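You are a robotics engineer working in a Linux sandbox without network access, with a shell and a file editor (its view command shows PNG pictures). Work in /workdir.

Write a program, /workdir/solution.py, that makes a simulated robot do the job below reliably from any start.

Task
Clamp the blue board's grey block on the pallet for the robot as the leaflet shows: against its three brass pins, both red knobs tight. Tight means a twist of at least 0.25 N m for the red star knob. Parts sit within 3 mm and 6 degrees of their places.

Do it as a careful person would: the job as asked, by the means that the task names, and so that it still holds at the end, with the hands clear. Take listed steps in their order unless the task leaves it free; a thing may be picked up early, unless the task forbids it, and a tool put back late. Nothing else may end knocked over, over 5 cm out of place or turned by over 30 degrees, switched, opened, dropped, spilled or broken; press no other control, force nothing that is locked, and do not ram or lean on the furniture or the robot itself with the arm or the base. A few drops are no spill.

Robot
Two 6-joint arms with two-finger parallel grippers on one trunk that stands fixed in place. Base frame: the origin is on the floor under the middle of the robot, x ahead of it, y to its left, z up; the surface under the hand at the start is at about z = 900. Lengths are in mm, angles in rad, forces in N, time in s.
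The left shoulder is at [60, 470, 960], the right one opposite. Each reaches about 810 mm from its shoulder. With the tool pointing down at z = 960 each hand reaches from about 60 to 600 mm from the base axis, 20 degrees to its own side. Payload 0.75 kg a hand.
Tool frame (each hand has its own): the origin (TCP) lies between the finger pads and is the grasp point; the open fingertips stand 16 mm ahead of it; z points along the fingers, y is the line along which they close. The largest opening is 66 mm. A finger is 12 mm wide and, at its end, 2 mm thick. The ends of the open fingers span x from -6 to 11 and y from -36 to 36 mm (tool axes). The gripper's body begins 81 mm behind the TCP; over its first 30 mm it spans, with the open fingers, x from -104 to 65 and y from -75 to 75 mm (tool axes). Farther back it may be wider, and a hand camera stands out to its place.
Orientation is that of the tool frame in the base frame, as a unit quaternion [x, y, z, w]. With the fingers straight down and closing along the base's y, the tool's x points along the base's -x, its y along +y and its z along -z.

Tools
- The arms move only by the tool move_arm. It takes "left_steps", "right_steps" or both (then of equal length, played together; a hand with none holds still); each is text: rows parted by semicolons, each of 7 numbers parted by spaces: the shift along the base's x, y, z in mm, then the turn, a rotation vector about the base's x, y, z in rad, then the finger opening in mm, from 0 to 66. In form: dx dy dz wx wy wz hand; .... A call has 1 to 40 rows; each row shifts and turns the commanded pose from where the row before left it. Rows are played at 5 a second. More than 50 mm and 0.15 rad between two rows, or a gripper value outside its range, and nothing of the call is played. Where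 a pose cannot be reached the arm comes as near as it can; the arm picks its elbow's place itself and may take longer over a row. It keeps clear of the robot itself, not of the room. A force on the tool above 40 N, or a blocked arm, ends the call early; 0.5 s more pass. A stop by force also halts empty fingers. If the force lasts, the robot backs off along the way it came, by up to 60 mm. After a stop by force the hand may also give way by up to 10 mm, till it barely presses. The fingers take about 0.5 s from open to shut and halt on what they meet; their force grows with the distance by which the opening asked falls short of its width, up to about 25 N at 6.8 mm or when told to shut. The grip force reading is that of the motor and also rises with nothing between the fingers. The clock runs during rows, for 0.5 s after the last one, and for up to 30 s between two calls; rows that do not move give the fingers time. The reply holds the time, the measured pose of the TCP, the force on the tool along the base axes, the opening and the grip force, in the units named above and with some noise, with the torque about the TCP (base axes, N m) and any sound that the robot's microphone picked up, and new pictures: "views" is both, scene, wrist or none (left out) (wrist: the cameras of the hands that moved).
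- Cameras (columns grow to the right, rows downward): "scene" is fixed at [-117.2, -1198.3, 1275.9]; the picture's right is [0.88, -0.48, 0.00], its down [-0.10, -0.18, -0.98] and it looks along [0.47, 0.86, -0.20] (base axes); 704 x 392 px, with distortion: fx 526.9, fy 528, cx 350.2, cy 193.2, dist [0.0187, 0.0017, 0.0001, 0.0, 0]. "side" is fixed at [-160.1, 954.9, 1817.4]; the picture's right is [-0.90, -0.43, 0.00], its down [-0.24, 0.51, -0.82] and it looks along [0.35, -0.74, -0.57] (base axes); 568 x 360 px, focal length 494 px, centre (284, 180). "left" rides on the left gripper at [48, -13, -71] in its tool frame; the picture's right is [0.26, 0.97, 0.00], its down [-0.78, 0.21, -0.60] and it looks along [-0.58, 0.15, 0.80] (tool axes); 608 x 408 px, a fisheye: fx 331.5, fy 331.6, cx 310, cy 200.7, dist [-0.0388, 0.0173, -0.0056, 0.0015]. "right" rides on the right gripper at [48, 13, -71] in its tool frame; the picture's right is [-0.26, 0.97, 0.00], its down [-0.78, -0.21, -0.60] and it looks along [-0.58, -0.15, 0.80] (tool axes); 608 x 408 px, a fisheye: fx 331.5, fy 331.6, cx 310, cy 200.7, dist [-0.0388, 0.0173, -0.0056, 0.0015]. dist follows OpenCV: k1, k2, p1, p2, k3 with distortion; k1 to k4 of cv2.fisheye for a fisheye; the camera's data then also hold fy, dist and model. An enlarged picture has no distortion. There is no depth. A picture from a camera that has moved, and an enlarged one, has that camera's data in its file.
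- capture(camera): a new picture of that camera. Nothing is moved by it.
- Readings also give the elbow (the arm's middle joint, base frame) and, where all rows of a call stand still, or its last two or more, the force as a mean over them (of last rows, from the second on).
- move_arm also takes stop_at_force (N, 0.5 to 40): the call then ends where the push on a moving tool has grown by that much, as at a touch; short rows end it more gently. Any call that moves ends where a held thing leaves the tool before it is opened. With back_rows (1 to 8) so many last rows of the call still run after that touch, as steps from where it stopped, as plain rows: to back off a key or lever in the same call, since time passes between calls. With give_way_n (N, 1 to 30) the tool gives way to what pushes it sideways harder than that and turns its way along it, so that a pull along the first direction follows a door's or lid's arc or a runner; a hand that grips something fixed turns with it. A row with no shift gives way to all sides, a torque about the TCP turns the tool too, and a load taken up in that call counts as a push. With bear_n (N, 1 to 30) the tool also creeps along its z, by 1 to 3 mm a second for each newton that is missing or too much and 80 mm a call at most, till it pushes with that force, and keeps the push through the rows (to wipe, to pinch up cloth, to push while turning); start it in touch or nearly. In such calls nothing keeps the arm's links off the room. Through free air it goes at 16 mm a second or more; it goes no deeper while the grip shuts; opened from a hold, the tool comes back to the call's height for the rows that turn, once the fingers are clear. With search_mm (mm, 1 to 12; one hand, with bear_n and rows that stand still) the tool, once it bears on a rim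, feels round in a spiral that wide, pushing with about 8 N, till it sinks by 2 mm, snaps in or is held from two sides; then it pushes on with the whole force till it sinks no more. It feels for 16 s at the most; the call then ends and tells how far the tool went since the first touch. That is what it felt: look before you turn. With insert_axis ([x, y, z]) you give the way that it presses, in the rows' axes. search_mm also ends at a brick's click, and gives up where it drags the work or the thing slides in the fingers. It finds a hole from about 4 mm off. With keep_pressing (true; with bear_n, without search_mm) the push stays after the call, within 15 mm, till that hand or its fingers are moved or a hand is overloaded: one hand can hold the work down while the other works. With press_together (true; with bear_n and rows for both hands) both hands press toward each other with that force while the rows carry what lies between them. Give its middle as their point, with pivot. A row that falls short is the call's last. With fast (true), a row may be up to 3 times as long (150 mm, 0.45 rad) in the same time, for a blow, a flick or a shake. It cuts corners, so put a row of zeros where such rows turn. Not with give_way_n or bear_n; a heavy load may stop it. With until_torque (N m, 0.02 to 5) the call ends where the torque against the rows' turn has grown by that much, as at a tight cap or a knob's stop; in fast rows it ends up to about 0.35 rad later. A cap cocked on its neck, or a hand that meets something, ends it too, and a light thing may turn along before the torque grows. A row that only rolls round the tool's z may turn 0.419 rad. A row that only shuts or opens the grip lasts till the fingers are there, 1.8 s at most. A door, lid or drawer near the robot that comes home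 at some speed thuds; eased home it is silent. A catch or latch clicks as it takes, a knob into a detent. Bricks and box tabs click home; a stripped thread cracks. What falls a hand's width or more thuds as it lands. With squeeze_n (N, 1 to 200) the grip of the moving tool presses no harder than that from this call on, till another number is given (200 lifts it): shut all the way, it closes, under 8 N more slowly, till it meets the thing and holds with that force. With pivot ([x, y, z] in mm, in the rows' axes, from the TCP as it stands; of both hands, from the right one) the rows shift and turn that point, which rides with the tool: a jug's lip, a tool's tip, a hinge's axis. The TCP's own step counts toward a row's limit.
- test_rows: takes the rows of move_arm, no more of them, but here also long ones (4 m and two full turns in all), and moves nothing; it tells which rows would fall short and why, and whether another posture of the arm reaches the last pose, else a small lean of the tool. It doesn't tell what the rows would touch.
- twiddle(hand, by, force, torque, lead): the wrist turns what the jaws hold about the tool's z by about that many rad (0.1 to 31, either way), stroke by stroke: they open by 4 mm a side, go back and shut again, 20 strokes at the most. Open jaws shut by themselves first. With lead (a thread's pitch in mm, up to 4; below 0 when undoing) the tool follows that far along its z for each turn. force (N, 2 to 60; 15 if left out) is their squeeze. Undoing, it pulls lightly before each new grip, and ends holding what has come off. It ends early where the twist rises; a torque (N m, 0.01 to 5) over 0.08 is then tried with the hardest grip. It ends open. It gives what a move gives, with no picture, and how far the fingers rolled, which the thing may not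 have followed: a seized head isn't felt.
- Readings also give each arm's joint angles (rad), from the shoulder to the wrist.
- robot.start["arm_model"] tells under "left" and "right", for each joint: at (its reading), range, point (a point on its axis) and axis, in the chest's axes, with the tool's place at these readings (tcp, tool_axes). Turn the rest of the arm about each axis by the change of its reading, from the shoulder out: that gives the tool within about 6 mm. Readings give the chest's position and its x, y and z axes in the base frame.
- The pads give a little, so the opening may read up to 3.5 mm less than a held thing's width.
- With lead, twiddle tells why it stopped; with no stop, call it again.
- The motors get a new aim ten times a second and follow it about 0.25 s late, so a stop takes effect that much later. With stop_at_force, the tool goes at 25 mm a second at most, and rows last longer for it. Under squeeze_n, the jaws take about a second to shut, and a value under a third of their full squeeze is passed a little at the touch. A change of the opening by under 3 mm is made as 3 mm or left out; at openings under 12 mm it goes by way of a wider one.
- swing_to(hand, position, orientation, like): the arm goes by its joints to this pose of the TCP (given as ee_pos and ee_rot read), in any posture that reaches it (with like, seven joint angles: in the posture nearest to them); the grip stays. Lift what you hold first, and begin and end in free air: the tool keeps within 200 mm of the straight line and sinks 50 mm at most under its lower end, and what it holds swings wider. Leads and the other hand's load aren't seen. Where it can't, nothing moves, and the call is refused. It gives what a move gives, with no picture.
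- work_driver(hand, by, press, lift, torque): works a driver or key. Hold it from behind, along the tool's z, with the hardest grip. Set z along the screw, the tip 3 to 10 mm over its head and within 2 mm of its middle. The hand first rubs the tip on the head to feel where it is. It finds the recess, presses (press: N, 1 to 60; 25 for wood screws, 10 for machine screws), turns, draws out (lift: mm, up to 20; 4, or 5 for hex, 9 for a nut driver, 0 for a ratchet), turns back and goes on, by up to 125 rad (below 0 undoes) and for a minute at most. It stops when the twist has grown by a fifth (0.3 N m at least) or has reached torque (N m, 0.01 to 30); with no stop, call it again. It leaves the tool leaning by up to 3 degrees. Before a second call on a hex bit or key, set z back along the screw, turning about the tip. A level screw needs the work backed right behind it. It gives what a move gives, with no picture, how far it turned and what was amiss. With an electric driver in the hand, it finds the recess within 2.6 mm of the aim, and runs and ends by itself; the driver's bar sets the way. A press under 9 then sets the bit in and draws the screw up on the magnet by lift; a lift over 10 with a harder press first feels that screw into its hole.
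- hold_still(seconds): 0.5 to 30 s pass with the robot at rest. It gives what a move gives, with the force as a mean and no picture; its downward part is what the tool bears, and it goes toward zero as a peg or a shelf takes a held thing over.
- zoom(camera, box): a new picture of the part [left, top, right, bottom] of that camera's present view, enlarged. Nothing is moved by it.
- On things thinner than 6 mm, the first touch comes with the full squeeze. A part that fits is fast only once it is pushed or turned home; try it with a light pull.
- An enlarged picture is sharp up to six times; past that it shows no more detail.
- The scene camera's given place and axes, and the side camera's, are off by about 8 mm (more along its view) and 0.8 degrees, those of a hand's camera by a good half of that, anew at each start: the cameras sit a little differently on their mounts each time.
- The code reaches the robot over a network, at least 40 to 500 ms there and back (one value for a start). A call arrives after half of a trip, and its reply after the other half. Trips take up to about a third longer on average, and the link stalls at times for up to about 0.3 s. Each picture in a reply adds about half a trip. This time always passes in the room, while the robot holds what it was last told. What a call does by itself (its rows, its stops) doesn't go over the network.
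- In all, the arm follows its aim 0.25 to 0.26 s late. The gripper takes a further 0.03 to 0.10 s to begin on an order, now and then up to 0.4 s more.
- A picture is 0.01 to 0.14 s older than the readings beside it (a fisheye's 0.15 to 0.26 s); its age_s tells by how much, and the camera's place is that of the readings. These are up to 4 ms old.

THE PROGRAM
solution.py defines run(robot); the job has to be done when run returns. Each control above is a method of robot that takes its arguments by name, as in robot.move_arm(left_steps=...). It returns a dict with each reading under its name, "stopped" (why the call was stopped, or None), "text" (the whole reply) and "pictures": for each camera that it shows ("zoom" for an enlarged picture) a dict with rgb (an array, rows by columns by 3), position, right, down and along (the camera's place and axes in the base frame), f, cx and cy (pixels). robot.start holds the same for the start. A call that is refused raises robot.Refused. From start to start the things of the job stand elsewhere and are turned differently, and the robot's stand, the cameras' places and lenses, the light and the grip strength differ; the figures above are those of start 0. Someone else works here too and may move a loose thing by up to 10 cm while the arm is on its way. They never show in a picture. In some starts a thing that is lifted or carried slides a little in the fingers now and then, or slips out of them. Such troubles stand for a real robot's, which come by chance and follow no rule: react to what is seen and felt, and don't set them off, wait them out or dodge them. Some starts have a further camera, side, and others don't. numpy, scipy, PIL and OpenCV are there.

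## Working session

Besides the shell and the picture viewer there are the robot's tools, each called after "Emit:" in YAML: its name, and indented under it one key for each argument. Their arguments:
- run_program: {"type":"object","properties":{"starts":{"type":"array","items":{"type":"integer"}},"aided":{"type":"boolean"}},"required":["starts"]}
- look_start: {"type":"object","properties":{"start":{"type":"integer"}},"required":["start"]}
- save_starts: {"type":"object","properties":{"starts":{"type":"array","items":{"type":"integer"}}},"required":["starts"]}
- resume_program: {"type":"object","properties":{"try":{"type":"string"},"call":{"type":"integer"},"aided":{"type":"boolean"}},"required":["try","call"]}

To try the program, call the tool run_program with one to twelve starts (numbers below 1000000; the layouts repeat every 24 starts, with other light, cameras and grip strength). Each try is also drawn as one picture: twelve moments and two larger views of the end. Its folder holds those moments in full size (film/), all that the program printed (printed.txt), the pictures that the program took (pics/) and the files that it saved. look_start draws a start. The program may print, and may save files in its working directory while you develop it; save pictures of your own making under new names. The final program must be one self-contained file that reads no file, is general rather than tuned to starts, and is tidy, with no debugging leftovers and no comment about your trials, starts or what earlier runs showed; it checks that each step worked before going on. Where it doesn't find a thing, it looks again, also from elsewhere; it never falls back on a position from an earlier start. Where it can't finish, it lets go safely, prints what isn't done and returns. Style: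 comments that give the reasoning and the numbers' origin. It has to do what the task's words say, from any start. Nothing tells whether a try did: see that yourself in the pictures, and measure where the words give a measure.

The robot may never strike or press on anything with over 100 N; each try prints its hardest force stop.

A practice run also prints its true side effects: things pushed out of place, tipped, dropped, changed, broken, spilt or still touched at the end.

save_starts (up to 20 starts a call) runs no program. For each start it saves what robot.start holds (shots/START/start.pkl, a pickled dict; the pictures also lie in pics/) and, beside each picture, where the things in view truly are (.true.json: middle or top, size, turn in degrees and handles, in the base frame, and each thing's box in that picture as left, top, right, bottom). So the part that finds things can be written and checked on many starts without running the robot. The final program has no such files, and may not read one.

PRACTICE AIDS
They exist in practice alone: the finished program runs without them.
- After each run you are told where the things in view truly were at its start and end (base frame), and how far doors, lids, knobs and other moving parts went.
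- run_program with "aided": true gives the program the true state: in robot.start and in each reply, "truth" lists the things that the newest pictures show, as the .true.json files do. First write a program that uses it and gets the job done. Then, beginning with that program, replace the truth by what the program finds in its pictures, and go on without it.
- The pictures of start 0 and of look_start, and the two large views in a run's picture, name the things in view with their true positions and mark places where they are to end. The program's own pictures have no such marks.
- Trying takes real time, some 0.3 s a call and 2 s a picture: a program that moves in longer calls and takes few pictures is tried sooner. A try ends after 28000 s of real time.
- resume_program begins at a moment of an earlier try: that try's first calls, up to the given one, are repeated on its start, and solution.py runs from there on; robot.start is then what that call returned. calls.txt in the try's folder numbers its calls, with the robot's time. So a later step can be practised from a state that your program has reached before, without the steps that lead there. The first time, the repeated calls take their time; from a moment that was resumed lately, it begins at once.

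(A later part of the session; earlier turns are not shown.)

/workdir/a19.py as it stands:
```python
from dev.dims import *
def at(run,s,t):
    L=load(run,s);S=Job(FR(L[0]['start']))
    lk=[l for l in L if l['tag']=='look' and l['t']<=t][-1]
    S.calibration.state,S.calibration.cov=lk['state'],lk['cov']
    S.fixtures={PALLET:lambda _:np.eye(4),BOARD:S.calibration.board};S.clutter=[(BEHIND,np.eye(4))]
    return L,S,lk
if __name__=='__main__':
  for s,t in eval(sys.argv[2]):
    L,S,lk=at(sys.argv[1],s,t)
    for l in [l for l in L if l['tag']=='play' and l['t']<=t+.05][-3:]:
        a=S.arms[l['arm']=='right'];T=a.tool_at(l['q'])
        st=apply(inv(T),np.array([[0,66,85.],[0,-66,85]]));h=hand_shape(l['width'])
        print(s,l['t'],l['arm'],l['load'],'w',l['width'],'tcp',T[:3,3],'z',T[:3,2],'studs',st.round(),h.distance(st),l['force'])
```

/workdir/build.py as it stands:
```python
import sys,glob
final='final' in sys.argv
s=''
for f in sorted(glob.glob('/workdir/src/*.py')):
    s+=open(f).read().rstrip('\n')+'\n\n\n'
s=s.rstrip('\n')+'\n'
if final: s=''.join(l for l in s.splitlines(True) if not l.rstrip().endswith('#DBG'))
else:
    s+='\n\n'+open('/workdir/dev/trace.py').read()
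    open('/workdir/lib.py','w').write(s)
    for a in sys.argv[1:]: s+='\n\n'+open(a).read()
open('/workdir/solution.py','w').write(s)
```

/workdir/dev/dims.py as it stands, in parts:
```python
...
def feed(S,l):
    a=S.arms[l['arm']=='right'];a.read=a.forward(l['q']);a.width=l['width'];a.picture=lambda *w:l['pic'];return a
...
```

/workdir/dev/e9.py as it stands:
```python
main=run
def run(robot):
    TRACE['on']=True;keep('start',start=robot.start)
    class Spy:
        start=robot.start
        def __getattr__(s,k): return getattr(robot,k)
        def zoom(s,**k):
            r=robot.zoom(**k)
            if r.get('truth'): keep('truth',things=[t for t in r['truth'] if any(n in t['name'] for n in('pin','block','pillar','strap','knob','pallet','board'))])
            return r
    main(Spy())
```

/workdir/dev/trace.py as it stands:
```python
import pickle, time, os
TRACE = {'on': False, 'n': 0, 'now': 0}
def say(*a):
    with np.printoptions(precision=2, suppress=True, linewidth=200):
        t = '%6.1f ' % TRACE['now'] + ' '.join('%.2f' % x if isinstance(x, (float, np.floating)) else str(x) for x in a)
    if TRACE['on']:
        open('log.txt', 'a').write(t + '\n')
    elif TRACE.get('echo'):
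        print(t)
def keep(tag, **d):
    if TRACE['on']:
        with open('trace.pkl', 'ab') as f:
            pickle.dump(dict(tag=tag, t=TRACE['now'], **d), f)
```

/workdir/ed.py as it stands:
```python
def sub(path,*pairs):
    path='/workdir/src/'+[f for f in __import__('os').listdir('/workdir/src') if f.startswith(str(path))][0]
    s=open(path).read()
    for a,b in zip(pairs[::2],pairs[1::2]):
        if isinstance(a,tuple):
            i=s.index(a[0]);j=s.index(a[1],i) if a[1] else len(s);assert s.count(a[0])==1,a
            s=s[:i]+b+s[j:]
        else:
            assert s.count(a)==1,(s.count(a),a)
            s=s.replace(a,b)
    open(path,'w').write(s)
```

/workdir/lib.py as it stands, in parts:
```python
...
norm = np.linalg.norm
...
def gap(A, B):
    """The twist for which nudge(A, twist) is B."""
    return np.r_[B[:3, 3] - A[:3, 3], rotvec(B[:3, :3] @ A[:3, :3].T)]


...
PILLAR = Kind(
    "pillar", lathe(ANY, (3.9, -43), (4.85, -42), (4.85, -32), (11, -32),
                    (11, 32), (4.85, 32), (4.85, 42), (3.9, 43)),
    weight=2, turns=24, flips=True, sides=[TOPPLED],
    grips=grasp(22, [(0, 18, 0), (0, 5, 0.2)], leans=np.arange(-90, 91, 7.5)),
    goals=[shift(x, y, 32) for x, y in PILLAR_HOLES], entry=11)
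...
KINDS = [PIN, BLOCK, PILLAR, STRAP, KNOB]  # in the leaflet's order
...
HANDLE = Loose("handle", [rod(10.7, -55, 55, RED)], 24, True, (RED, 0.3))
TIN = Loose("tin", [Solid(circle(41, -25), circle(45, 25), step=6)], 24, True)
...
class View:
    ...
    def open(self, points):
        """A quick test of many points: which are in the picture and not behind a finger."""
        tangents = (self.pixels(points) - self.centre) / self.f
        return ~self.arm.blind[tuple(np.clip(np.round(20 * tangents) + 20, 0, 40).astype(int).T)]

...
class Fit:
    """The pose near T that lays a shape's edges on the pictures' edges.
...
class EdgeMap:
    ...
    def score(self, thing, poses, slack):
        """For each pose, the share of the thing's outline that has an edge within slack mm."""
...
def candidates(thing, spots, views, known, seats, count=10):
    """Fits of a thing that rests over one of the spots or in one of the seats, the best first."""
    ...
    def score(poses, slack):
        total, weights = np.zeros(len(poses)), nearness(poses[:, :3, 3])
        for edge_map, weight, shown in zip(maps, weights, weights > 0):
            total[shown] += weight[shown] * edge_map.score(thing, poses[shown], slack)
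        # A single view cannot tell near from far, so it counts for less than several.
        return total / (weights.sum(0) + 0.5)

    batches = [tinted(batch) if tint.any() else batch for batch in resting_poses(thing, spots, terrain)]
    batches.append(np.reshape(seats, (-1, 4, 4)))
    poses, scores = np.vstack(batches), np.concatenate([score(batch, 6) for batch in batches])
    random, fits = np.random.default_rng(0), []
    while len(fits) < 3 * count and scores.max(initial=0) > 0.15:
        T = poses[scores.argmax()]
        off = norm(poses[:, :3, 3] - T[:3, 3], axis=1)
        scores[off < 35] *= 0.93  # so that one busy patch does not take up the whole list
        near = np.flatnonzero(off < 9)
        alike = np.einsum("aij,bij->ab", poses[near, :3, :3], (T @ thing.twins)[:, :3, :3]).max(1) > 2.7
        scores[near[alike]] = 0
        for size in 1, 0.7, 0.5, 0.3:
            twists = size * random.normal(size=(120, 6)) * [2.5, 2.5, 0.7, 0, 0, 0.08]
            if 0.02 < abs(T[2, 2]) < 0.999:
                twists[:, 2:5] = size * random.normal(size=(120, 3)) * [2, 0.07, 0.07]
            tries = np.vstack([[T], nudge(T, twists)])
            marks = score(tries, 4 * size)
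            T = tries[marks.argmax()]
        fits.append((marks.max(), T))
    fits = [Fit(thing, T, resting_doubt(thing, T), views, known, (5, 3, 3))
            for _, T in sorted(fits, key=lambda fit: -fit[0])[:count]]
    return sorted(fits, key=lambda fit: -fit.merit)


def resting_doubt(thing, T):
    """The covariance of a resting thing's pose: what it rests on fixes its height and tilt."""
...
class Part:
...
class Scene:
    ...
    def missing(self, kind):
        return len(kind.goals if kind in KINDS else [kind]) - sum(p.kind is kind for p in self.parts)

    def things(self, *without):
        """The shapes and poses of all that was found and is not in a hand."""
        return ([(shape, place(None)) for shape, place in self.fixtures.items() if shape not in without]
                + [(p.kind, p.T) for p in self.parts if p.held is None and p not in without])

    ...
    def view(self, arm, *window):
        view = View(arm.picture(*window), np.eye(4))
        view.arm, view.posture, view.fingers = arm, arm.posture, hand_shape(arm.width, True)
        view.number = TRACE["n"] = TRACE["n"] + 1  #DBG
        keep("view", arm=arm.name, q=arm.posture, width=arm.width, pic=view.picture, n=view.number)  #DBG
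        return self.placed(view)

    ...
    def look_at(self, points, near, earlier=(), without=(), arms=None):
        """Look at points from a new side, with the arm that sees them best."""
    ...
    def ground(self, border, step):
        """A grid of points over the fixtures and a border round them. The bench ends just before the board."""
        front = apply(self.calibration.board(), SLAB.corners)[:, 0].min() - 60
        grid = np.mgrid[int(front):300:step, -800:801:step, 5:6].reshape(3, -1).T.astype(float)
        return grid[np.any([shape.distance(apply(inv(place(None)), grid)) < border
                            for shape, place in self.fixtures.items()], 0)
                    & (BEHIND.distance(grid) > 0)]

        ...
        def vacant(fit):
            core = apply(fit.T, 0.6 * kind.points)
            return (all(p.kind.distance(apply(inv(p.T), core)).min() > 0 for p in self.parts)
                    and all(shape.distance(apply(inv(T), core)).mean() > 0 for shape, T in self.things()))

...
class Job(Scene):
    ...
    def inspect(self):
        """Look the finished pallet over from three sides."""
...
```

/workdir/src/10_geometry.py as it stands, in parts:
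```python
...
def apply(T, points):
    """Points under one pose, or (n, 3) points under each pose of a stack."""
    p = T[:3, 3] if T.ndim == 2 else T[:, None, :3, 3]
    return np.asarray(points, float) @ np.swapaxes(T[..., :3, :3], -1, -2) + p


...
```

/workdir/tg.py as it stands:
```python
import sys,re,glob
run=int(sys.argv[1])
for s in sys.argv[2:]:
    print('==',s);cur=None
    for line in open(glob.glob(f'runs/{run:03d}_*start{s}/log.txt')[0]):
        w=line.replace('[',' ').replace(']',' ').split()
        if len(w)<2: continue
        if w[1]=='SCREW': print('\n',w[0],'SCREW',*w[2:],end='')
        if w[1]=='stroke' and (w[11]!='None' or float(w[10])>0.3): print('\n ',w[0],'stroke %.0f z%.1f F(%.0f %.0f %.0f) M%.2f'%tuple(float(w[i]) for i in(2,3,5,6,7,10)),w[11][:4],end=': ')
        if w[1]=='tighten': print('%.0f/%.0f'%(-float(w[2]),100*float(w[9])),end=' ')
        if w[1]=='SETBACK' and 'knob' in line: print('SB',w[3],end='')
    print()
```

View /workdir/m.png

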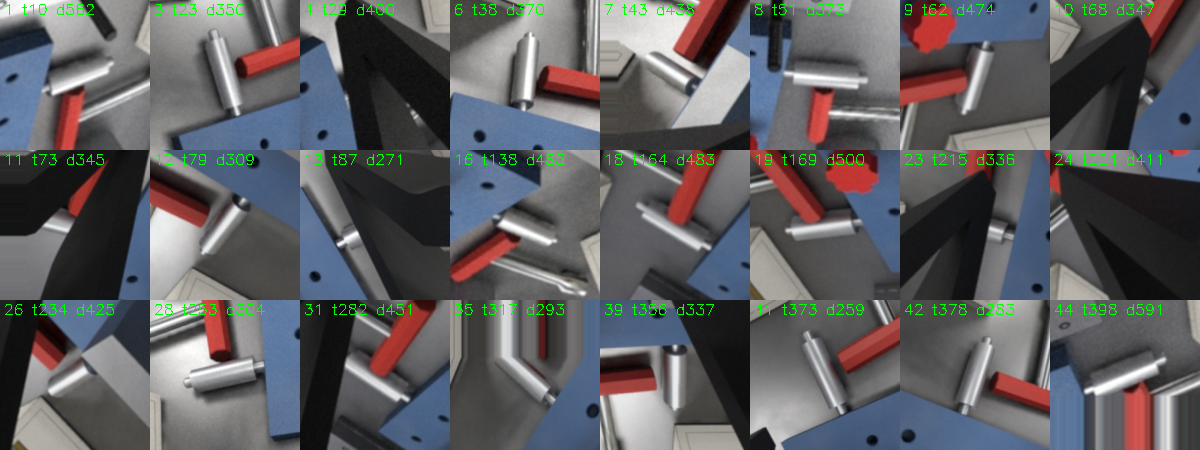

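```bash
cd /workdir && export OMP_NUM_THREADS=1 OPENBLAS_NUM_THREADS=1 && cat > a48.py <<'EOF'
from a19 import *
import lib,inspect
src=inspect.getsource(lib.candidates)
src=src.replace("    random, fits = np","    near=norm(poses[:,:3,3]-TT[:3,3],axis=1)<8;print('coarse true',score(TT[None],6),score(TT[None],1.2),'best near',np.sort(scores[near])[-3:],poses[near][scores[near].argmax()][:3,2:].T,'top',scores.max(),'rank',(scores>scores[near].max()).sum())\n    random, fits = np").replace("        fits.append((marks.max(), T))","        fits.append((marks.max(), T));print(T[:3,3].round(),round(marks.max(),2),end='; ')")
exec(src,lib.__dict__)
L,S,lk=at('023',27,445)
st=[l for l in L if l['tag']=='state'][0]
K={k.name:k for k in KINDS+[HANDLE,TIN]}
S.parts=[Part(K[p[0]],p[1]) for p in st['parts']]
tp=[p for p in S.parts if p.kind is PILLAR and p.T[0,3]>50][0];S.parts.remove(tp);lib.TT=tp.T;print(tp.T)
looks={l['n']:l for l in L if l['tag']=='look'}
for t0,t1 in (25,87),(25,183),(183,301):
    V=[]
    for l in L:
        if l['tag']=='view' and t0<=l['t']<=t1:
            v=S.view(feed(S,l));v.number=l['n']
            if l['t']>87: v.T=looks[l['n']]['T']
            V.append(v)
    print(len(V),[(v.number,int(norm(v.T[:3,3]-tp.T[:3,3])),round(Fit(PILLAR,tp.T,resting_doubt(PILLAR,tp.T)*4,[v],S.things(),(6,5,3,3)).support,2),gap(tp.T,Fit(PILLAR,tp.T,resting_doubt(PILLAR,tp.T)*4,[v],S.things(),(6,5,3,3)).T)[:3].round(1)) for v in V if v.open(tp.T[None,:3,3])[0]])
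    f=Fit(PILLAR,tp.T,resting_doubt(PILLAR,tp.T),V,S.things(),(5,3,3));print('true fit',f.seen,f.merit)
    F=lib.candidates(PILLAR,S.ground(150,4),V,S.things(),[]);print('\n',[(round(f.merit,2),f.T[:3,3].round()) for f in F[:4]])
EOF
python3 a48.py
```

```text
[[  -0.     -0.02    1.     67.81]
 [  -0.      1.      0.02 -251.43]
 [  -1.     -0.     -0.    -13.26]
 [   0.      0.      0.      1.  ]]
10 [(6, 369, np.float64(0.66), array([ 0.7,  0.2, -0. ])), (7, 438, np.float64(0.74), array([-0. ,  0.6, -0.4])), (8, 573, np.float64(0.62), array([ 0.9, -1.8, -1. ])), (9, 473, np.float64(0.62), array([ 0.2, -0. , -0.1])), (12, 308, np.float64(0.61), array([ 1.6,  0. , -1.2]))]
true fit 686 0.5567722073845339
coarse true [0.39] [0.26] best near [0.38 0.38 0.44] [[   0.97    0.     -0.24]
 [  67.   -252.     -5.54]] top 0.5409108400344849 rank 35
[ 106. -466.   68.] 0.3; [-223. -129.  -14.] 0.31; [  96. -459.   69.] 0.32; [ 91. 229.  20.] 0.28; [  69. -251.   -9.] 0.23; [ 107. -458.   67.] 0.33; [-223. -114.  -14.] 0.24; [-216.  -87.   19.] 0.22; [-221.  -64.  -12.] 0.25; [-217. -151.  -15.] 0.21; [ 113. -484.   37.] 0.28; [ 108. -437.   38.] 0.23; [  81. -250.  -13.] 0.24; [  95. -456.   56.] 0.35; [ -88. -126.   11.] 0.2; [-191. -275.   16.] 0.24; [103. 191.  19.] 0.22; [ 84. 227.  19.] 0.21; [  53. -221.  -13.] 0.17; [-222. -175.  -12.] 0.15; [ -34. -115.    8.] 0.16; [-221. -470.  -12.] 0.2; [-203. -297.  -13.] 0.16; [-219. -114.  -10.] 0.24; [ 122. -316.    7.] 0.19; [-66.  -9.  11.] 0.17; [ 129. -442.   35.] 0.22; [ 112. -465.   70.] 0.3; [  58. -306.  -13.] 0.23; [ 193. -272.  -13.] 0.25; 
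 [(np.float64(0.24), array([ 195., -272.,  -15.])), (np.float64(0.19), array([  95., -459.,   70.])), (np.float64(0.18), array([ 105., -466.,   68.])), (np.float64(0.16), array([ 111., -466.,   70.]))]
17 [(6, 369, np.float64(0.66), array([ 0.7,  0.2, -0. ])), (7, 438, np.float64(0.74), array([-0. ,  0.6, -0.4])), (8, 573, np.float64(0.62), array([ 0.9, -1.8, -1. ])), (9, 473, np.float64(0.62), array([ 0.2, -0. , -0.1])), (12, 308, np.float64(0.61), array([ 1.6,  0. , -1.2])), (16, 485, np.float64(0.58), array([ 0.5, -0.7, -0.7])), (18, 482, np.float64(0.58), array([-0.1,  0.3, -1. ])), (19, 500, np.float64(0.6), array([0.3, 0.1, 0.1]))]
true fit 1131 0.531328683140874
coarse true [0.41] [0.26] best near [0.39 0.39 0.43] [[   0.97    0.     -0.24]
 [  67.   -252.     -5.54]] top 0.4943181090224622 rank 9
[-223. -129.  -12.] 0.29; [ 104. -560.  -12.] 0.28; [ 92. 232.  22.] 0.2; [  72. -250.   -8.] 0.22; [ 112. -465.   70.] 0.26; [ 123. -443.   37.] 0.18; [-223. -114.  -14.] 0.24; [-216.  -87.   19.] 0.22; [ 109. -485.   36.] 0.23; [ 111. -614.  -12.] 0.2; [-217. -151.  -12.] 0.21; [103. 242.  20.] 0.19; [  81. -250.  -13.] 0.2; [113. 223. -15.] 0.15; [ 109. -466.   69.] 0.22; [ 107. -564.  -12.] 0.25; [ 69. 239.  19.] 0.24; [-219.  -62.  -14.] 0.19; [  94. -419.   35.] 0.15; [ 90. 209.  19.] 0.14; [ 123. -444.   38.] 0.19; [ 107. -605.  -12.] 0.19; [132. 263. -13.] 0.21; [ -86. -125.    2.] 0.18; [-192. -274.   18.] 0.26; [ 147. -472.   36.] 0.29; [  94. -464.   68.] 0.2; [-223. -176.  -13.] 0.15; [-66. -14.   8.] 0.13; [-221. -468.  -13.] 0.2; 
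 [(np.float64(0.25), array([ 104., -560.,  -12.])), (np.float64(0.22), array([ 107., -561.,  -14.])), (np.float64(0.16), array([ 109., -467.,   70.])), (np.float64(0.14), array([ 111., -465.,   70.]))]
14 [(26, 424, np.float64(0.87), array([ 1.1,  0.4, -0.8])), (28, 304, np.float64(0.71), array([0. , 0. , 0.3])), (31, 450, np.float64(0.6), array([ 0.4, -1.5, -0.1]))]
true fit 402 0.6199583075732737
coarse true [0.35] [0.26] best near [0.3  0.31 0.35] [[   0.97    0.     -0.24]
 [  67.   -252.     -5.54]] top 0.5643489564246057 rank 378
[103. 226.  17.] 0.28; [ 95. 243.  17.] 0.24; [ 116. -444.   39.] 0.24; [135. 265. -14.] 0.22; [ 107. -561.  -14.] 0.32; [ 109. -615.  -14.] 0.24; [144. 260.  20.] 0.21; [135. 251. -12.] 0.22; [178. 264. -13.] 0.18; [ 97. 245.  19.] 0.19; [ 110. -576.  -14.] 0.26; [140. 213. -14.] 0.19; [ 31. 129. -14.] 0.2; [-218.  -74.  -14.] 0.19; [ 119. -431.   36.] 0.25; [-72. -73.   8.] 0.24; [137. 274.  20.] 0.19; [112. 234.  17.] 0.17; [ -1. 125.  10.] 0.15; [ 96. 207. -13.] 0.15; [138. 251. -12.] 0.17; [-41. -45.  23.] 0.25; [  67. -248.   -3.] 0.2; [ 93. 264. -15.] 0.16; [-194. -292.   12.] 0.21; [ 118. -479.   38.] 0.18; [ -0. -51.  93.] 0.21; [-220. -172.   20.] 0.17; [ 106. -569.  -14.] 0.29; [150. 239.  19.] 0.17; 
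 [(np.float64(0.27), array([ 107., -560.,  -14.])), (np.float64(0.23), array([ 107., -569.,  -14.])), (np.float64(0.18), array([ 115., -444.,   39.])), (np.float64(0.18), array([ 109., -576.,  -13.]))]
```

```bash
cd /workdir && export OMP_NUM_THREADS=1 OPENBLAS_NUM_THREADS=1 && cat > p2.py <<'EOF'
from ed import sub
sub(37,
'near = np.flatnonzero(off < 9)','near = np.flatnonzero((off < 9) & (np.abs(poses[:, 2, 3] - T[2, 3]) < 3))',
'def candidates(thing, spots, views, known, seats, count=10):','def candidates(thing, spots, views, known, seats, count):',
'while len(fits) < 3 * count and','while len(fits) < count + 20 and')
sub(50,
'def search(self, kind, spots, views):','def search(self, kind, spots, views, count=10):',
'''return a doubtful fit, if any."""''','''return the doubtful fits."""''',
'self.things(), seats)','self.things(), seats, count)',
'''                return next((fit for fit in fits if fit.merit > 0.22 and vacant(fit)), None)
        return None
''','''                return [fit for fit in fits if fit.merit > 0.22 and vacant(fit)]
        return []
''',
('''        doubtful = self.search(kind, spots, views) if views else None''','''    def take_stock'''),
'''        doubtful, examined = self.search(kind, spots, views, 30) if views else [], []
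        for _ in range(rounds):
            if not self.missing(kind):
                return
            targets = [(self.random.choice(spots, 200), 220)] * 3
            for fit in doubtful:
                if all(norm(gap(fit.T, T)[:3]) > 25 for T in examined):
                    examined.append(fit.T)
                    targets[:1] = [(apply(fit.T, kind.points[::3]), 180)] * 2
                    break
            for points, near in targets:
                views.append(self.look_at(points, near, views))
            doubtful = self.search(kind, spots, views, 30)

''')
EOF
python3 p2.py && python3 build.py dev/e9.py && sed -i 's/S.things(),\[\]);/S.things(),[],30);print(time.time()-tt);/;s/^    F=lib/    tt=time.time();F=lib/;s/;print(T\[:3,3\].round(),round(marks.max(),2),end=.; .)//' a48.py && python3 a48.py | cut -c1-300
```

```text
[[  -0.     -0.02    1.     67.81]
 [  -0.      1.      0.02 -251.43]
 [  -1.     -0.     -0.    -13.26]
 [   0.      0.      0.      1.  ]]
10 [(6, 369, np.float64(0.66), array([ 0.7,  0.2, -0. ])), (7, 438, np.float64(0.74), array([-0. ,  0.6, -0.4])), (8, 573, np.float64(0.62), array([ 0.9, -1.8, -1. ])), (9, 473, np.float64(0.62), array([ 0.2, -0. , -0.1])), (12, 308, np.float64(0.61), array([ 1.6,  0. , -1.2]))]
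true fit 686 0.5567722073845339
coarse true [0.39] [0.26] best near [0.38 0.38 0.44] [[   0.97    0.     -0.24]
 [  67.   -252.     -5.54]] top 0.5409108400344849 rank 35
10.380958795547485

 [(np.float64(0.26), array([  69., -251.,   -9.])), (np.float64(0.24), array([ 195., -272.,  -15.])), (np.float64(0.22), array([  57., -305.,  -12.])), (np.float64(0.2), array([ 157., -279.,  -14.]))]
17 [(6, 369, np.float64(0.66), array([ 0.7,  0.2, -0. ])), (7, 438, np.float64(0.74), array([-0. ,  0.6, -0.4])), (8, 573, np.float64(0.62), array([ 0.9, -1.8, -1. ])), (9, 473, np.float64(0.62), array([ 0.2, -0. , -0.1])), (12, 308, np.float64(0.61), array([ 1.6,  0. , -1.2])), (16, 485, np.float64
true fit 1131 0.531328683140874
coarse true [0.41] [0.26] best near [0.39 0.39 0.43] [[   0.97    0.     -0.24]
 [  67.   -252.     -5.54]] top 0.4943181090224622 rank 9
16.469635486602783

 [(np.float64(0.25), array([ 104., -560.,  -12.])), (np.float64(0.23), array([  71., -251.,   -8.])), (np.float64(0.22), array([ 107., -561.,  -14.])), (np.float64(0.2), array([ 156., -281.,  -13.]))]
14 [(26, 424, np.float64(0.87), array([ 1.1,  0.4, -0.8])), (28, 304, np.float64(0.71), array([0. , 0. , 0.3])), (31, 450, np.float64(0.6), array([ 0.4, -1.5, -0.1]))]
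true fit 402 0.6199583075732737
coarse true [0.35] [0.26] best near [0.3  0.31 0.35] [[   0.97    0.     -0.24]
 [  67.   -252.     -5.54]] top 0.5643489564246057 rank 378
9.601110696792603

 [(np.float64(0.27), array([ 107., -560.,  -14.])), (np.float64(0.23), array([ 107., -569.,  -14.])), (np.float64(0.23), array([ 30., 127., -15.])), (np.float64(0.22), array([ 136., -326.,  -12.]))]
```

```bash
cd /workdir && export OMP_NUM_THREADS=1 OPENBLAS_NUM_THREADS=1 && cat > p2.py <<'EOF'
from ed import sub
sub(37,
'''points[..., 2], np.inf).min(2)
''','''points[..., 2], np.inf).min(2)
        # Lying flat, its ends may touch a wall, which then must not count as being under them.
        underside[6, (xs < 0.85 * points[6, ..., 0].min()) | (xs > 0.85 * points[6, ..., 0].max())] = np.inf
''')
EOF
python3 p2.py && python3 build.py dev/e9.py && python3 a48.py | cut -c1-300 | grep -v "^1[047] " ; (python3 a16.py 0 1 2 3 4 5 > o1.txt 2>&1 & python3 a16.py 6 7 8 9 10 11 > o2.txt 2>&1; wait); cat o1.txt o2.txt
```

```text
[[  -0.     -0.02    1.     67.81]
 [  -0.      1.      0.02 -251.43]
 [  -1.     -0.     -0.    -13.26]
 [   0.      0.      0.      1.  ]]
true fit 686 0.5567722073845339
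coarse true [0.39] [0.26] best near [0.38 0.38 0.44] [[   0.97    0.     -0.24]
 [  67.   -252.     -5.54]] top 0.5409108400344849 rank 35
9.652966737747192

 [(np.float64(0.56), array([  68., -251.,  -13.])), (np.float64(0.26), array([  69., -251.,   -9.])), (np.float64(0.24), array([ 195., -272.,  -15.])), (np.float64(0.23), array([  97., -284.,  -14.]))]
true fit 1131 0.531328683140874
coarse true [0.41] [0.26] best near [0.39 0.4  0.43] [[   0.97    0.     -0.24]
 [  67.   -252.     -5.54]] top 0.4943181090224622 rank 9
11.849921941757202

 [(np.float64(0.53), array([  68., -251.,  -13.])), (np.float64(0.25), array([ 104., -560.,  -12.])), (np.float64(0.23), array([  71., -251.,   -8.])), (np.float64(0.22), array([ 107., -561.,  -14.]))]
true fit 402 0.6199583075732737
coarse true [0.35] [0.26] best near [0.33 0.33 0.35] [[   0.97    0.     -0.24]
 [  67.   -252.     -5.54]] top 0.5643489564246057 rank 378
10.916898727416992

 [(np.float64(0.27), array([ 107., -560.,  -14.])), (np.float64(0.23), array([ 107., -569.,  -14.])), (np.float64(0.23), array([ 30., 127., -15.])), (np.float64(0.22), array([ 136., -326.,  -12.]))]
0 knob1 knob1 strap1 strap1 block1 handle0 pin2 pin1 pin1 pillar1 pillar1 pin:r52/52 pin:r22/22 pin:r38/38 blo:r0/0 blo:l45/45M11.5 pil:l45/45 pil:r15/75 str:r0/0 str:l22/23 str:r30/30 kno:r52/52 [l45 150] kno:r30/30 [r45 125] 48 48
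1 knob1 knob1 strap1 strap1 block1 handle0 tin0 pin0 pin1 pin1 pillar1 pillar1 pin:r29/30 pin:l30/30 pin:r52/52 pin:l45/45 blo:r14/15 blo:l15/15 pil:l15/15 pil:r38/52 str:r1/0 str:l0/0 str:r53/52 kno:r7/8 kno:l7/8 [l0 320] kno:r45/45 [l38 125] 27 55
2 knob1 knob0 strap1 strap1 block1 handle0 pin1 pin1 pin1 pillar1 pillar1 pin:l22/23 pin:l15/15 pin:l53/52 blo:r45/45M11.4 blo:l15/15 pil:l23/22 pil:r52/52M11.4 str:r0/0 str:l30/30 str:r1/0 str:l38/38 kno:r23/22 kno:l7/7 [l8 185] kno:r7/7 kno:l30/30 [l38 115] 27 41
more looks
more looks
3 knob1 knob0 strap0 strap0 block1 handle0 tin0 pin1 pin0 pin0 pillar1 40 0
4 knob2 knob2 strap2 strap2 block1 handle0 tin0 pin1 pin1 pin0 pillar2 pillar1 pin:l8/7 pin:l16/15 pin:l30/30 blo:l37/38 pil:l22/22 pil:r0/0 pil:l15/15 str:r1/0 str:l15/15 str:r1/0 str:l15/15 kno:r15/15 kno:l15/15 [l0 320] kno:r15/15 kno:l15/15 [l23 175] 31 44
5 knob1 knob1 strap1 strap1 block1 handle0 tin0 pin1 pin1 pin1 pillar0 pillar1 pin:l29/30 pin:r37/38 pin:l30/30 pin:l53/52 blo:r22/23 blo:l8/7 pil:l16/15 pil:r30/30 str:r15/15 str:l0/0 str:r52/52 kno:r7/8 kno:l8/8 [l0 320] kno:r52/53 [l38 120] 29 63
6 knob1 knob1 strap1 strap1 block1 handle0 tin0 pin0 pin1 pin1 pillar1 pillar3 pin:l7/7 pin:l8/8 pin:l7/8 blo:l0/0 pil:l8/8 pil:l45/45 str:l30/30 str:l38/38 kno:l30/30 [l0 320] kno:l53/53 [l0 320] 32 13
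7 knob1 knob0 strap1 strap1 block0 handle0 pin0 pin0 pin0 pillar0 pillar1 pin:l1/0 pin:l1/0 pin:l7/8 blo:l37/38 pil:l30/30 pil:l6/52 str:r23/23 str:l0/0 str:l45/45 kno:l52/52 [l0 320] kno:r8/8 kno:l15/15 [l23 170] 33 32
8 knob1 knob0 strap1 strap1 block1 handle0 tin0 pin1 pin0 pin2 pillar1 pillar1 pin:l1/0 pin:l23/22 pin:l30/30 blo:l53/52 pil:l46/45 pil:l10/60 str:r0/0 str:l23/22 str:r1/0 str:l22/22 kno:r15/15 kno:l15/15 [l0 320] kno:r15/15 kno:l15/15 [l0 320] 33 44
9 strap2 strap5 block1 handle0 tin0 knob5 pin2 pin197 pillar1 pillar1 knob4 pin2 pin:l52/53 pin:r52/52 pin:r60/60 blo:r30L/60M11.4 blo:l15/75M13.0 pil:l53/38 pil:r30/30 str:r0/0 str:l52/52 str:r52/52 kno:r7/8 kno:l38/38 [l52 95] kno:r44/45 [r52 85] 75 42
10 knob1 knob1 strap1 strap1 block0 handle0 tin0 pin0 pin1 pin1 pillar1 pillar1 pin:l1/0 pin:l23/23 pin:l45/45 blo:l37/37 pil:l38/38 pil:l9/53 str:r23/23 str:l15/15 str:r7/8 str:l30/30 kno:r7/7 kno:l22/23 [l0 320] kno:l52/52 [l30 160] 32 39
11 knob1 knob1 strap1 strap1 block3 handle0 pin3 pin3 pin3 pillar1 pillar2 pin:l22/23 pin:r45/45 pin:l45/45 blo:r0/0 blo:l23/22 pil:r1/0 pil:l37/37 pil:r12/68 str:r0/0 str:l8/7 str:r37/38 kno:r0/0 kno:l15/15 [l23 170] kno:r37/38 [r52 110] 29 63
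```

Emit:
run_program:
  starts: [12,13,14,15,16,17]
  aided: false

```text
start 12: the program ran to its end; ended at 1345 s after 759 calls; force stops 0; side effects: none; picture: runs/024_start12/film.png
truly, at the start (base frame, mm): brass stop pin middle [284.0, 52.0, 919.0], turned -78.0 degrees; brass stop pin middle [330.0, -54.0, 925.0], turned -89.0 degrees; brass stop pin middle [332.0, -104.0, 925.0], turned -89.0 degrees; small grey block middle [390.0, -53.0, 952.0], turned -89.0 degrees; heel pillar middle [437.0, 65.0, 923.0], turned 177.0 degrees; black clamp strap middle [333.0, -214.0, 933.0], turned -89.0 degrees; heel pillar middle [368.0, 51.0, 943.0], turned -50.0 degrees; black clamp strap middle [393.0, -213.0, 933.0], turned -89.0 degrees; red star knob middle [456.0, -156.0, 935.0], turned -89.0 degrees; red star knob middle [458.0, -236.0, 935.0], turned -89.0 degrees; clamp kit board middle [392.0, -128.0, 913.0], turned -89.0 degrees; steel pallet middle [460.0, 220.0, 955.0], turned -90.0 degrees; red T-handle vice wrench middle [599.0, -101.0, 912.0], turned -85.0 degrees; swarf curl middle [570.0, -220.0, 909.0], turned -99.0 degrees; swarf tin middle [590.0, -220.0, 925.0], turned -90.0 degrees; pallet leaflet middle [664.0, 187.0, 1033.0], turned -92.0 degrees
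truly, at the end (base frame, mm): brass stop pin middle [486.0, 242.0, 929.0], turned 7.0 degrees; brass stop pin middle [486.0, 198.0, 929.0], turned -153.0 degrees; brass stop pin middle [460.0, 264.0, 929.0], turned -132.0 degrees; small grey block middle [458.0, 220.0, 956.0], turned -91.0 degrees; heel pillar middle [460.0, 322.0, 956.0], turned 40.0 degrees; black clamp strap middle [460.0, 288.0, 994.0], turned 90.0 degrees; heel pillar middle [460.0, 118.0, 956.0], turned -130.0 degrees; black clamp strap middle [460.0, 152.0, 994.0], turned -91.0 degrees; red star knob middle [460.0, 154.0, 1015.0], turned 23.0 degrees; red star knob middle [460.0, 286.0, 1015.0], turned -37.0 degrees; paint brush middle [580.0, -410.0, 908.0], turned -82.0 degrees; steel pallet middle [460.0, 220.0, 955.0], turned -90.0 degrees; blue shop rag middle [622.0, 518.0, 901.0], its own corners [[506.0, 627.0, 901.0], [512.0, 409.0, 901.0], [732.0, 414.0, 901.0], [726.0, 631.0, 901.0]], 100% lying open; clamp kit board middle [392.0, -127.0, 913.0], turned -89.0 degrees
truly, parts that move: front vice jaw slides from -12 (shut) to 22 (open) mm: 0 at the start, 0 to 0 on the way, 0 at the end
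Setback: a strap is not where it was.
The block is clamped.

start 13: the program ran to its end; ended at 1358 s after 670 calls; force stops 0; side effects: none; picture: runs/024_start13/film.png
truly, at the start (base frame, mm): brass stop pin middle [311.0, 53.0, 919.0], turned 7.0 degrees; brass stop pin middle [319.0, -71.0, 925.0], turned -86.0 degrees; brass stop pin middle [323.0, -121.0, 925.0], turned -86.0 degrees; small grey block middle [379.0, -67.0, 952.0], turned -86.0 degrees; heel pillar middle [448.0, 49.0, 943.0], turned -37.0 degrees; black clamp strap middle [328.0, -231.0, 933.0], turned -86.0 degrees; heel pillar middle [514.0, -88.0, 925.0], turned -117.0 degrees; black clamp strap middle [388.0, -227.0, 933.0], turned -86.0 degrees; red star knob middle [449.0, -168.0, 935.0], turned -86.0 degrees; red star knob middle [454.0, -248.0, 935.0], turned -86.0 degrees; clamp kit board middle [384.0, -142.0, 913.0], turned -86.0 degrees; steel pallet middle [460.0, 220.0, 955.0], turned -90.0 degrees; swarf curl middle [570.0, -220.0, 909.0], turned -99.0 degrees; red T-handle vice wrench middle [600.0, -101.0, 912.0], turned -85.0 degrees; swarf tin middle [590.0, -220.0, 925.0], turned -90.0 degrees; swarf curl middle [583.0, -223.0, 909.0], turned -93.0 degrees
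truly, at the end (base frame, mm): brass stop pin middle [485.0, 242.0, 929.0], turned 67.0 degrees; brass stop pin middle [486.0, 198.0, 929.0], turned -156.0 degrees; brass stop pin middle [460.0, 265.0, 929.0], turned -126.0 degrees; small grey block middle [459.0, 221.0, 956.0], turned -89.0 degrees; heel pillar middle [460.0, 322.0, 956.0], turned -40.0 degrees; black clamp strap middle [460.0, 288.0, 994.0], turned 91.0 degrees; heel pillar middle [460.0, 118.0, 956.0], turned -136.0 degrees; black clamp strap middle [460.0, 152.0, 994.0], turned -90.0 degrees; red star knob middle [460.0, 286.0, 1015.0], turned 39.0 degrees; red star knob middle [460.0, 154.0, 1015.0], turned -8.0 degrees; steel pallet middle [460.0, 220.0, 955.0], turned -90.0 degrees; paint brush middle [580.0, -410.0, 908.0], turned -82.0 degrees; blue shop rag middle [622.0, 518.0, 901.0], its own corners [[506.0, 627.0, 901.0], [512.0, 409.0, 901.0], [732.0, 414.0, 901.0], [726.0, 631.0, 901.0]], 100% lying open; clamp kit board middle [384.0, -142.0, 913.0], turned -86.0 degrees
truly, parts that move: front vice jaw slides from -12 (shut) to 22 (open) mm: 0 at the start, 0 to 0 on the way, 0 at the end
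Setback: a strap is not where it was.
The block is clamped.

start 14: the program ran to its end; ended at 1132 s after 678 calls; force stops 0; side effects: none; picture: runs/024_start14/film.png
truly, at the start (base frame, mm): brass stop pin middle [380.0, 65.0, 925.0], turned -90.0 degrees; brass stop pin middle [380.0, 15.0, 925.0], turned -90.0 degrees; brass stop pin middle [380.0, -35.0, 925.0], turned -90.0 degrees; small grey block middle [440.0, 15.0, 952.0], turned -90.0 degrees; heel pillar middle [498.0, 106.0, 943.0], turned -88.0 degrees; black clamp strap middle [378.0, -145.0, 933.0], turned -90.0 degrees; heel pillar middle [488.0, -227.0, 943.0], turned 136.0 degrees; black clamp strap middle [438.0, -145.0, 933.0], turned -90.0 degrees; red star knob middle [503.0, -90.0, 935.0], turned -90.0 degrees; red star knob middle [503.0, -170.0, 935.0], turned -90.0 degrees; clamp kit board middle [440.0, -60.0, 913.0], turned -90.0 degrees; steel pallet middle [510.0, 270.0, 955.0], turned -90.0 degrees; red T-handle vice wrench middle [649.0, -51.0, 912.0], turned -85.0 degrees; swarf tin middle [640.0, -170.0, 925.0], turned -90.0 degrees; swarf curl middle [647.0, -170.0, 909.0], turned -87.0 degrees; swarf curl middle [660.0, -173.0, 909.0], turned -81.0 degrees
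truly, at the end (base frame, mm): brass stop pin middle [535.0, 292.0, 929.0], turned -81.0 degrees; brass stop pin middle [535.0, 248.0, 929.0], turned 5.0 degrees; brass stop pin middle [510.0, 315.0, 929.0], turned -135.0 degrees; small grey block middle [510.0, 270.0, 956.0], turned -89.0 degrees; heel pillar middle [510.0, 372.0, 956.0], turned 21.0 degrees; black clamp strap middle [509.0, 203.0, 994.0], turned -89.0 degrees; heel pillar middle [509.0, 168.0, 956.0], turned 16.0 degrees; black clamp strap middle [510.0, 338.0, 994.0], turned 90.0 degrees; red star knob middle [510.0, 336.0, 1015.0], turned -53.0 degrees; red star knob middle [510.0, 204.0, 1015.0], turned -35.0 degrees; steel pallet middle [510.0, 270.0, 955.0], turned -90.0 degrees; paint brush middle [630.0, -360.0, 908.0], turned -82.0 degrees
truly, parts that move: front vice jaw slides from -12 (shut) to 22 (open) mm: 0 at the start, 0 to 0 on the way, 0 at the end
The block is clamped.

start 15: the program ran to its end; ended at 1635 s after 938 calls; force stops 0; side effects: none; picture: runs/024_start15/film.png
truly, at the start (base frame, mm): brass stop pin middle [384.0, -92.0, 919.0], turned 32.0 degrees; brass stop pin middle [328.0, -144.0, 919.0], turned -150.0 degrees; brass stop pin middle [380.0, -235.0, 925.0], turned -90.0 degrees; small grey block middle [440.0, -185.0, 952.0], turned -90.0 degrees; heel pillar middle [500.0, -140.0, 952.0], turned -90.0 degrees; black clamp strap middle [378.0, -345.0, 933.0], turned -90.0 degrees; heel pillar middle [523.0, -91.0, 943.0], turned 113.0 degrees; black clamp strap middle [438.0, -345.0, 933.0], turned -90.0 degrees; red star knob middle [503.0, -290.0, 935.0], turned -90.0 degrees; red star knob middle [503.0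, -370.0, 935.0], turned -90.0 degrees; clamp kit board middle [440.0, -260.0, 913.0], turned -90.0 degrees; red T-handle vice wrench middle [649.0, -251.0, 912.0], turned -85.0 degrees; blue shop rag middle [672.0, 368.0, 901.0], its own corners [[556.0, 477.0, 901.0], [562.0, 259.0, 901.0], [782.0, 264.0, 901.0], [776.0, 481.0, 901.0]], 100% lying open; swarf tin middle [640.0, -370.0, 925.0], turned -90.0 degrees; job card middle [620.0, 700.0, 840.0], turned -94.0 degrees; steel pallet middle [510.0, 70.0, 955.0], turned -90.0 degrees
truly, at the end (base frame, mm): brass stop pin middle [516.0, 122.0, 929.0], turned 19.0 degrees; brass stop pin middle [544.0, 101.0, 929.0], turned -61.0 degrees; brass stop pin middle [547.0, 58.0, 929.0], turned -33.0 degrees; small grey block middle [520.0, 78.0, 956.0], turned -85.0 degrees; heel pillar middle [512.0, 179.0, 956.0], turned -38.0 degrees; black clamp strap middle [524.0, 10.0, 994.0], turned -86.0 degrees; heel pillar middle [527.0, -24.0, 956.0], turned 100.0 degrees; black clamp strap middle [514.0, 146.0, 994.0], turned 94.0 degrees; red star knob middle [525.0, 12.0, 1015.0], turned -68.0 degrees; red star knob middle [515.0, 144.0, 1015.0], turned 150.0 degrees; clamp kit board middle [440.0, -260.0, 913.0], turned -90.0 degrees; paint brush middle [630.0, -560.0, 908.0], turned -82.0 degrees; swarf tin middle [640.0, -370.0, 925.0], turned -90.0 degrees
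truly, parts that move: front vice jaw slides from -12 (shut) to 22 (open) mm: 0 at the start, 0 to 0 on the way, 0 at the end; red plate lock lever turns from 0 (shut) to 60 (open) degrees: 0 at the start, 0 to 0 on the way, 0 at the end
Setback: a knob is not where it was.
Setback: a knob is not where it was.
The block is clamped.

start 16: the program ran to its end; ended at 1326 s after 772 calls; force stops 0; side effects: none; picture: runs/024_start16/film.png
truly, at the start (base frame, mm): brass stop pin middle [287.0, -47.0, 919.0], turned 63.0 degrees; brass stop pin middle [330.0, -135.0, 925.0], turned -90.0 degrees; brass stop pin middle [272.0, -226.0, 919.0], turned 107.0 degrees; small grey block middle [390.0, -135.0, 952.0], turned -90.0 degrees; heel pillar middle [450.0, -90.0, 952.0], turned -90.0 degrees; black clamp strap middle [328.0, -295.0, 933.0], turned -90.0 degrees; heel pillar middle [450.0, -150.0, 952.0], turned -90.0 degrees; black clamp strap middle [388.0, -295.0, 933.0], turned -90.0 degrees; red star knob middle [453.0, -240.0, 935.0], turned -90.0 degrees; red star knob middle [453.0, -320.0, 935.0], turned -90.0 degrees; clamp kit board middle [390.0, -210.0, 913.0], turned -90.0 degrees; blue shop rag middle [622.0, 418.0, 901.0], its own corners [[506.0, 527.0, 901.0], [512.0, 309.0, 901.0], [732.0, 314.0, 901.0], [726.0, 531.0, 901.0]], 100% lying open; red T-handle vice wrench middle [599.0, -201.0, 912.0], turned -85.0 degrees; swarf tin middle [590.0, -320.0, 925.0], turned -90.0 degrees; steel pallet middle [460.0, 120.0, 955.0], turned -90.0 degrees; paint brush middle [580.0, -510.0, 908.0], turned -82.0 degrees
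truly, at the end (base frame, mm): brass stop pin middle [485.0, 142.0, 929.0], turned 88.0 degrees; brass stop pin middle [460.0, 165.0, 929.0], turned -122.0 degrees; brass stop pin middle [485.0, 98.0, 929.0], turned 158.0 degrees; small grey block middle [460.0, 121.0, 956.0], turned 89.0 degrees; heel pillar middle [460.0, 222.0, 956.0], turned -166.0 degrees; black clamp strap middle [459.0, 52.0, 994.0], turned -88.0 degrees; heel pillar middle [460.0, 18.0, 956.0], turned 0.0 degrees; black clamp strap middle [459.0, 187.0, 994.0], turned 90.0 degrees; red star knob middle [460.0, 186.0, 1015.0], turned 24.0 degrees; red star knob middle [459.0, 54.0, 1015.0], turned -52.0 degrees; clamp kit board middle [390.0, -210.0, 913.0], turned -90.0 degrees; paint brush middle [580.0, -510.0, 908.0], turned -82.0 degrees; swarf tin middle [590.0, -320.0, 925.0], turned -90.0 degrees; blue shop rag middle [622.0, 418.0, 901.0], its own corners [[506.0, 527.0, 901.0], [512.0, 309.0, 901.0], [732.0, 314.0, 901.0], [726.0, 531.0, 901.0]], 100% lying open; swarf curl middle [610.0, -323.0, 909.0], turned -81.0 degrees
truly, parts that move: front vice jaw slides from -12 (shut) to 22 (open) mm: 0 at the start, 0 to 0 on the way, 0 at the end
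The block is clamped.

start 17: the program ran to its end; ended at 1248 s after 709 calls; force stops 0; side effects: none; picture: runs/024_start17/film.png
truly, at the start (base frame, mm): brass stop pin middle [369.0, 78.0, 908.0], turned 2.0 degrees; brass stop pin middle [330.0, -35.0, 925.0], turned -90.0 degrees; brass stop pin middle [330.0, -85.0, 925.0], turned -90.0 degrees; small grey block middle [390.0, -35.0, 952.0], turned -90.0 degrees; heel pillar middle [299.0, 56.0, 943.0], turned 108.0 degrees; black clamp strap middle [328.0, -195.0, 933.0], turned -90.0 degrees; heel pillar middle [276.0, -197.0, 943.0], turned -91.0 degrees; black clamp strap middle [388.0, -195.0, 933.0], turned -90.0 degrees; red star knob middle [453.0, -140.0, 935.0], turned -90.0 degrees; red star knob middle [453.0, -220.0, 935.0], turned -90.0 degrees; clamp kit board middle [390.0, -110.0, 913.0], turned -90.0 degrees; steel pallet middle [460.0, 220.0, 955.0], turned -90.0 degrees; red T-handle vice wrench middle [599.0, -101.0, 912.0], turned -85.0 degrees; swarf tin middle [590.0, -220.0, 925.0], turned -90.0 degrees; pallet leaflet middle [684.0, 184.0, 1033.0], turned -94.0 degrees
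truly, at the end (base frame, mm): brass stop pin middle [460.0, 265.0, 929.0], turned -145.0 degrees; brass stop pin middle [485.0, 242.0, 929.0], turned 28.0 degrees; brass stop pin middle [485.0, 198.0, 929.0], turned -141.0 degrees; small grey block middle [460.0, 221.0, 956.0], turned -89.0 degrees; heel pillar middle [460.0, 322.0, 956.0], turned 163.0 degrees; black clamp strap middle [460.0, 153.0, 994.0], turned -90.0 degrees; heel pillar middle [460.0, 118.0, 956.0], turned 22.0 degrees; black clamp strap middle [459.0, 288.0, 994.0], turned 90.0 degrees; red star knob middle [460.0, 154.0, 1015.0], turned -82.0 degrees; red star knob middle [460.0, 286.0, 1015.0], turned -66.0 degrees; steel pallet middle [460.0, 220.0, 955.0], turned -90.0 degrees; paint brush middle [580.0, -410.0, 908.0], turned -82.0 degrees; blue shop rag middle [622.0, 518.0, 901.0], its own corners [[506.0, 627.0, 901.0], [512.0, 409.0, 901.0], [732.0, 414.0, 901.0], [726.0, 631.0, 901.0]], 100% lying open
truly, parts that move: red plate lock lever turns from 0 (shut) to 60 (open) degrees: 0 at the start, 0 to 0 on the way, 0 at the end
Setback: the left arm was stopped: stopped in row 5 (left hand): the held thing left the tool; the commanded pose is now the measured one.
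The block is clamped.
```

```bash
cd /workdir; cp -r src src_v24; grep -n "block\|MOVE\|SETB" runs/024_start12/log.txt | cut -c1-150; python3 tg.py 24 12 13 14 15 16 17
```

```text
23:  67.4 search block 4890 10 0.63@[ -70. -272.   28.] 0.63@[ -70. -272.   28.] 0.62@[ -70. -272.   28.] 0.29@[ -70. -276.   28.]
31:  67.4 MOVE pin left 0.58 28.00 [-177. -168.    1.] [25. 22. 12.]
60: 139.8 MOVE pin left 22.50 28.00 [-130. -274.    8.] [ 25. -22.  12.]
93: 180.9 MOVE pin left 29.91 28.00 [-129. -324.    8.] [ 0. 44. 12.]
161: 274.5 plan block [ -70. -272.   28.] 2 6.0l>[ 0.  0. 32.]
162: 274.5 MOVE block left 45.02 46.00 [ -70. -272.   28.] [ 0.  0. 32.]
164: 278.7    refit [31] block 52 0.68 [ 0.87  0.28 -1.7   0.36 -0.31  0.3 ]
170: 288.6    load 32 block 52 0.64 [-0.15 -0.09  0.15  0.64  0.78  0.22]
175: 296.8    load 35 block 52 0.57 [ 0.34  0.24 -0.53 -0.34  0.73 -0.47]
190: 315.5    refit [36] block 52 0.65 [-2.33  0.57 -0.4   0.09 -0.26 -0.7 ]
193: 315.5 MOVE pillar left 8.71 34.00 [ -24. -155.   -1.] [  0. 102.  32.]
222: 360.6 MOVE pillar left 6.83 34.00 [ -94. -169.   18.] [   0. -102.   32.]
255: 398.6 MOVE strap right 0.37 38.00 [-128. -432.   10.] [ -93. -260.    2.]
280: 443.5 MOVE strap left 15.09 38.00 [ -93. -258.    1.] [ 0. 66. 70.]
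287: 466.0 SETBACK a strap is not where it was
295: 493.0 MOVE strap left 30.00 38.00 [ -79. -308.    1.] [ 0. 66. 70.]
326: 546.3 MOVE strap right 0.50 38.00 [ -68. -430.    9.] [ -96. -290.    2.]
354: 586.8 MOVE strap left 29.78 38.00 [ -95. -289.    1.] [  0. -66.  70.]
410: 653.5 MOVE knob right 7.10 51.00 [  -3. -456.   18.] [ -86. -238.   18.]
437: 698.5 MOVE knob left 15.32 51.00 [ -87. -239.   18.] [ 0. 66. 98.]
518: 967.0 MOVE knob right 6.97 51.00 [  -5. -376.   18.] [ -86. -238.   18.]
546:1011.2 MOVE knob left 15.30 51.00 [ -85. -236.   18.] [  0. -66.  98.]
667:1336.2    refit [118, 119, 120] block 192 0.72 [-0.07 -0.37 -0.3   0.04  0.38  0.04]
== 12

 757.4 SCREW left 0.00 495.00 175.00
  952.1 stroke -252 z99.1 F(-4 3 -0) M-0.23 stop: 0/14 0/50 2/55 4/67 7/67 
 1066.8 SCREW left 15.00 410.00 235.00
  1299.2 stroke -160 z98.5 F(3 -1 8) M-0.31 stop: -0/17 1/50 3/57 5/62 7/71 
== 13

 773.6 SCREW left 0.00 500.00 180.00
  975.8 stroke -270 z99.4 F(2 -1 3) M-0.16 stop: -0/20 1/49 3/56 5/61 7/65 
 1083.0 SCREW left 7.50 415.00 225.00
  1305.8 stroke -88 z98.3 F(-2 2 -1) M-0.23 stop: -0/14 1/39 3/46 6/49 8/59 10/62 12/69 
== 14

 582.0 SCREW left 0.00 500.00 180.00
  758.8 stroke -266 z99.2 F(3 -1 1) M-0.27 stop: -0/3 0/37 3/42 5/55 7/56 9/58 11/73 13/77 
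 857.0 SCREW left 30.00 415.00 245.00
  1089.0 stroke -107 z98.6 F(0 0 5) M-0.44 stop: 0/32 3/38 5/28 7/49 9/61 11/56 
== 15
SB knobSB knob
 901.4 SCREW left 37.50 390.00 255.00
  1163.3 stroke -22 z98.1 F(2 1 0) M-0.32 stop: 1/34 4/41 6/41 8/47 10/61 13/52 
 1228.8 SCREW right 60.00 450.00 360.00
  1569.0 stroke -34 z97.8 F(1 1 -1) M-0.31 stop: 2/29 5/24 7/24 10/19 12/26 14/35 17/40 19/41 21/49 24/54 26/78 28/62 
== 16

 736.2 SCREW left 0.00 485.00 165.00
  924.2 stroke -268 z98.7 F(0 2 -0) M-0.14 stop: -0/13 1/44 3/51 5/53 7/64 9/66 
 1007.2 SCREW left 37.50 375.00 255.00
  1284.8 stroke -40 z97.6 F(1 1 0) M-0.32 stop: 1/32 4/43 6/51 9/43 11/53 13/38 
== 17

 715.4 SCREW left 0.00 495.00 175.00
  887.7 stroke -252 z99.0 F(-0 0 0) M-0.28 stop: -0/12 0/48 2/54 4/63 6/64 
 986.2 SCREW left 7.50 410.00 230.00
  1198.3 stroke -115 z98.4 F(2 -1 4) M-0.21 stop: 0/21 0/52 2/65 4/69 
```

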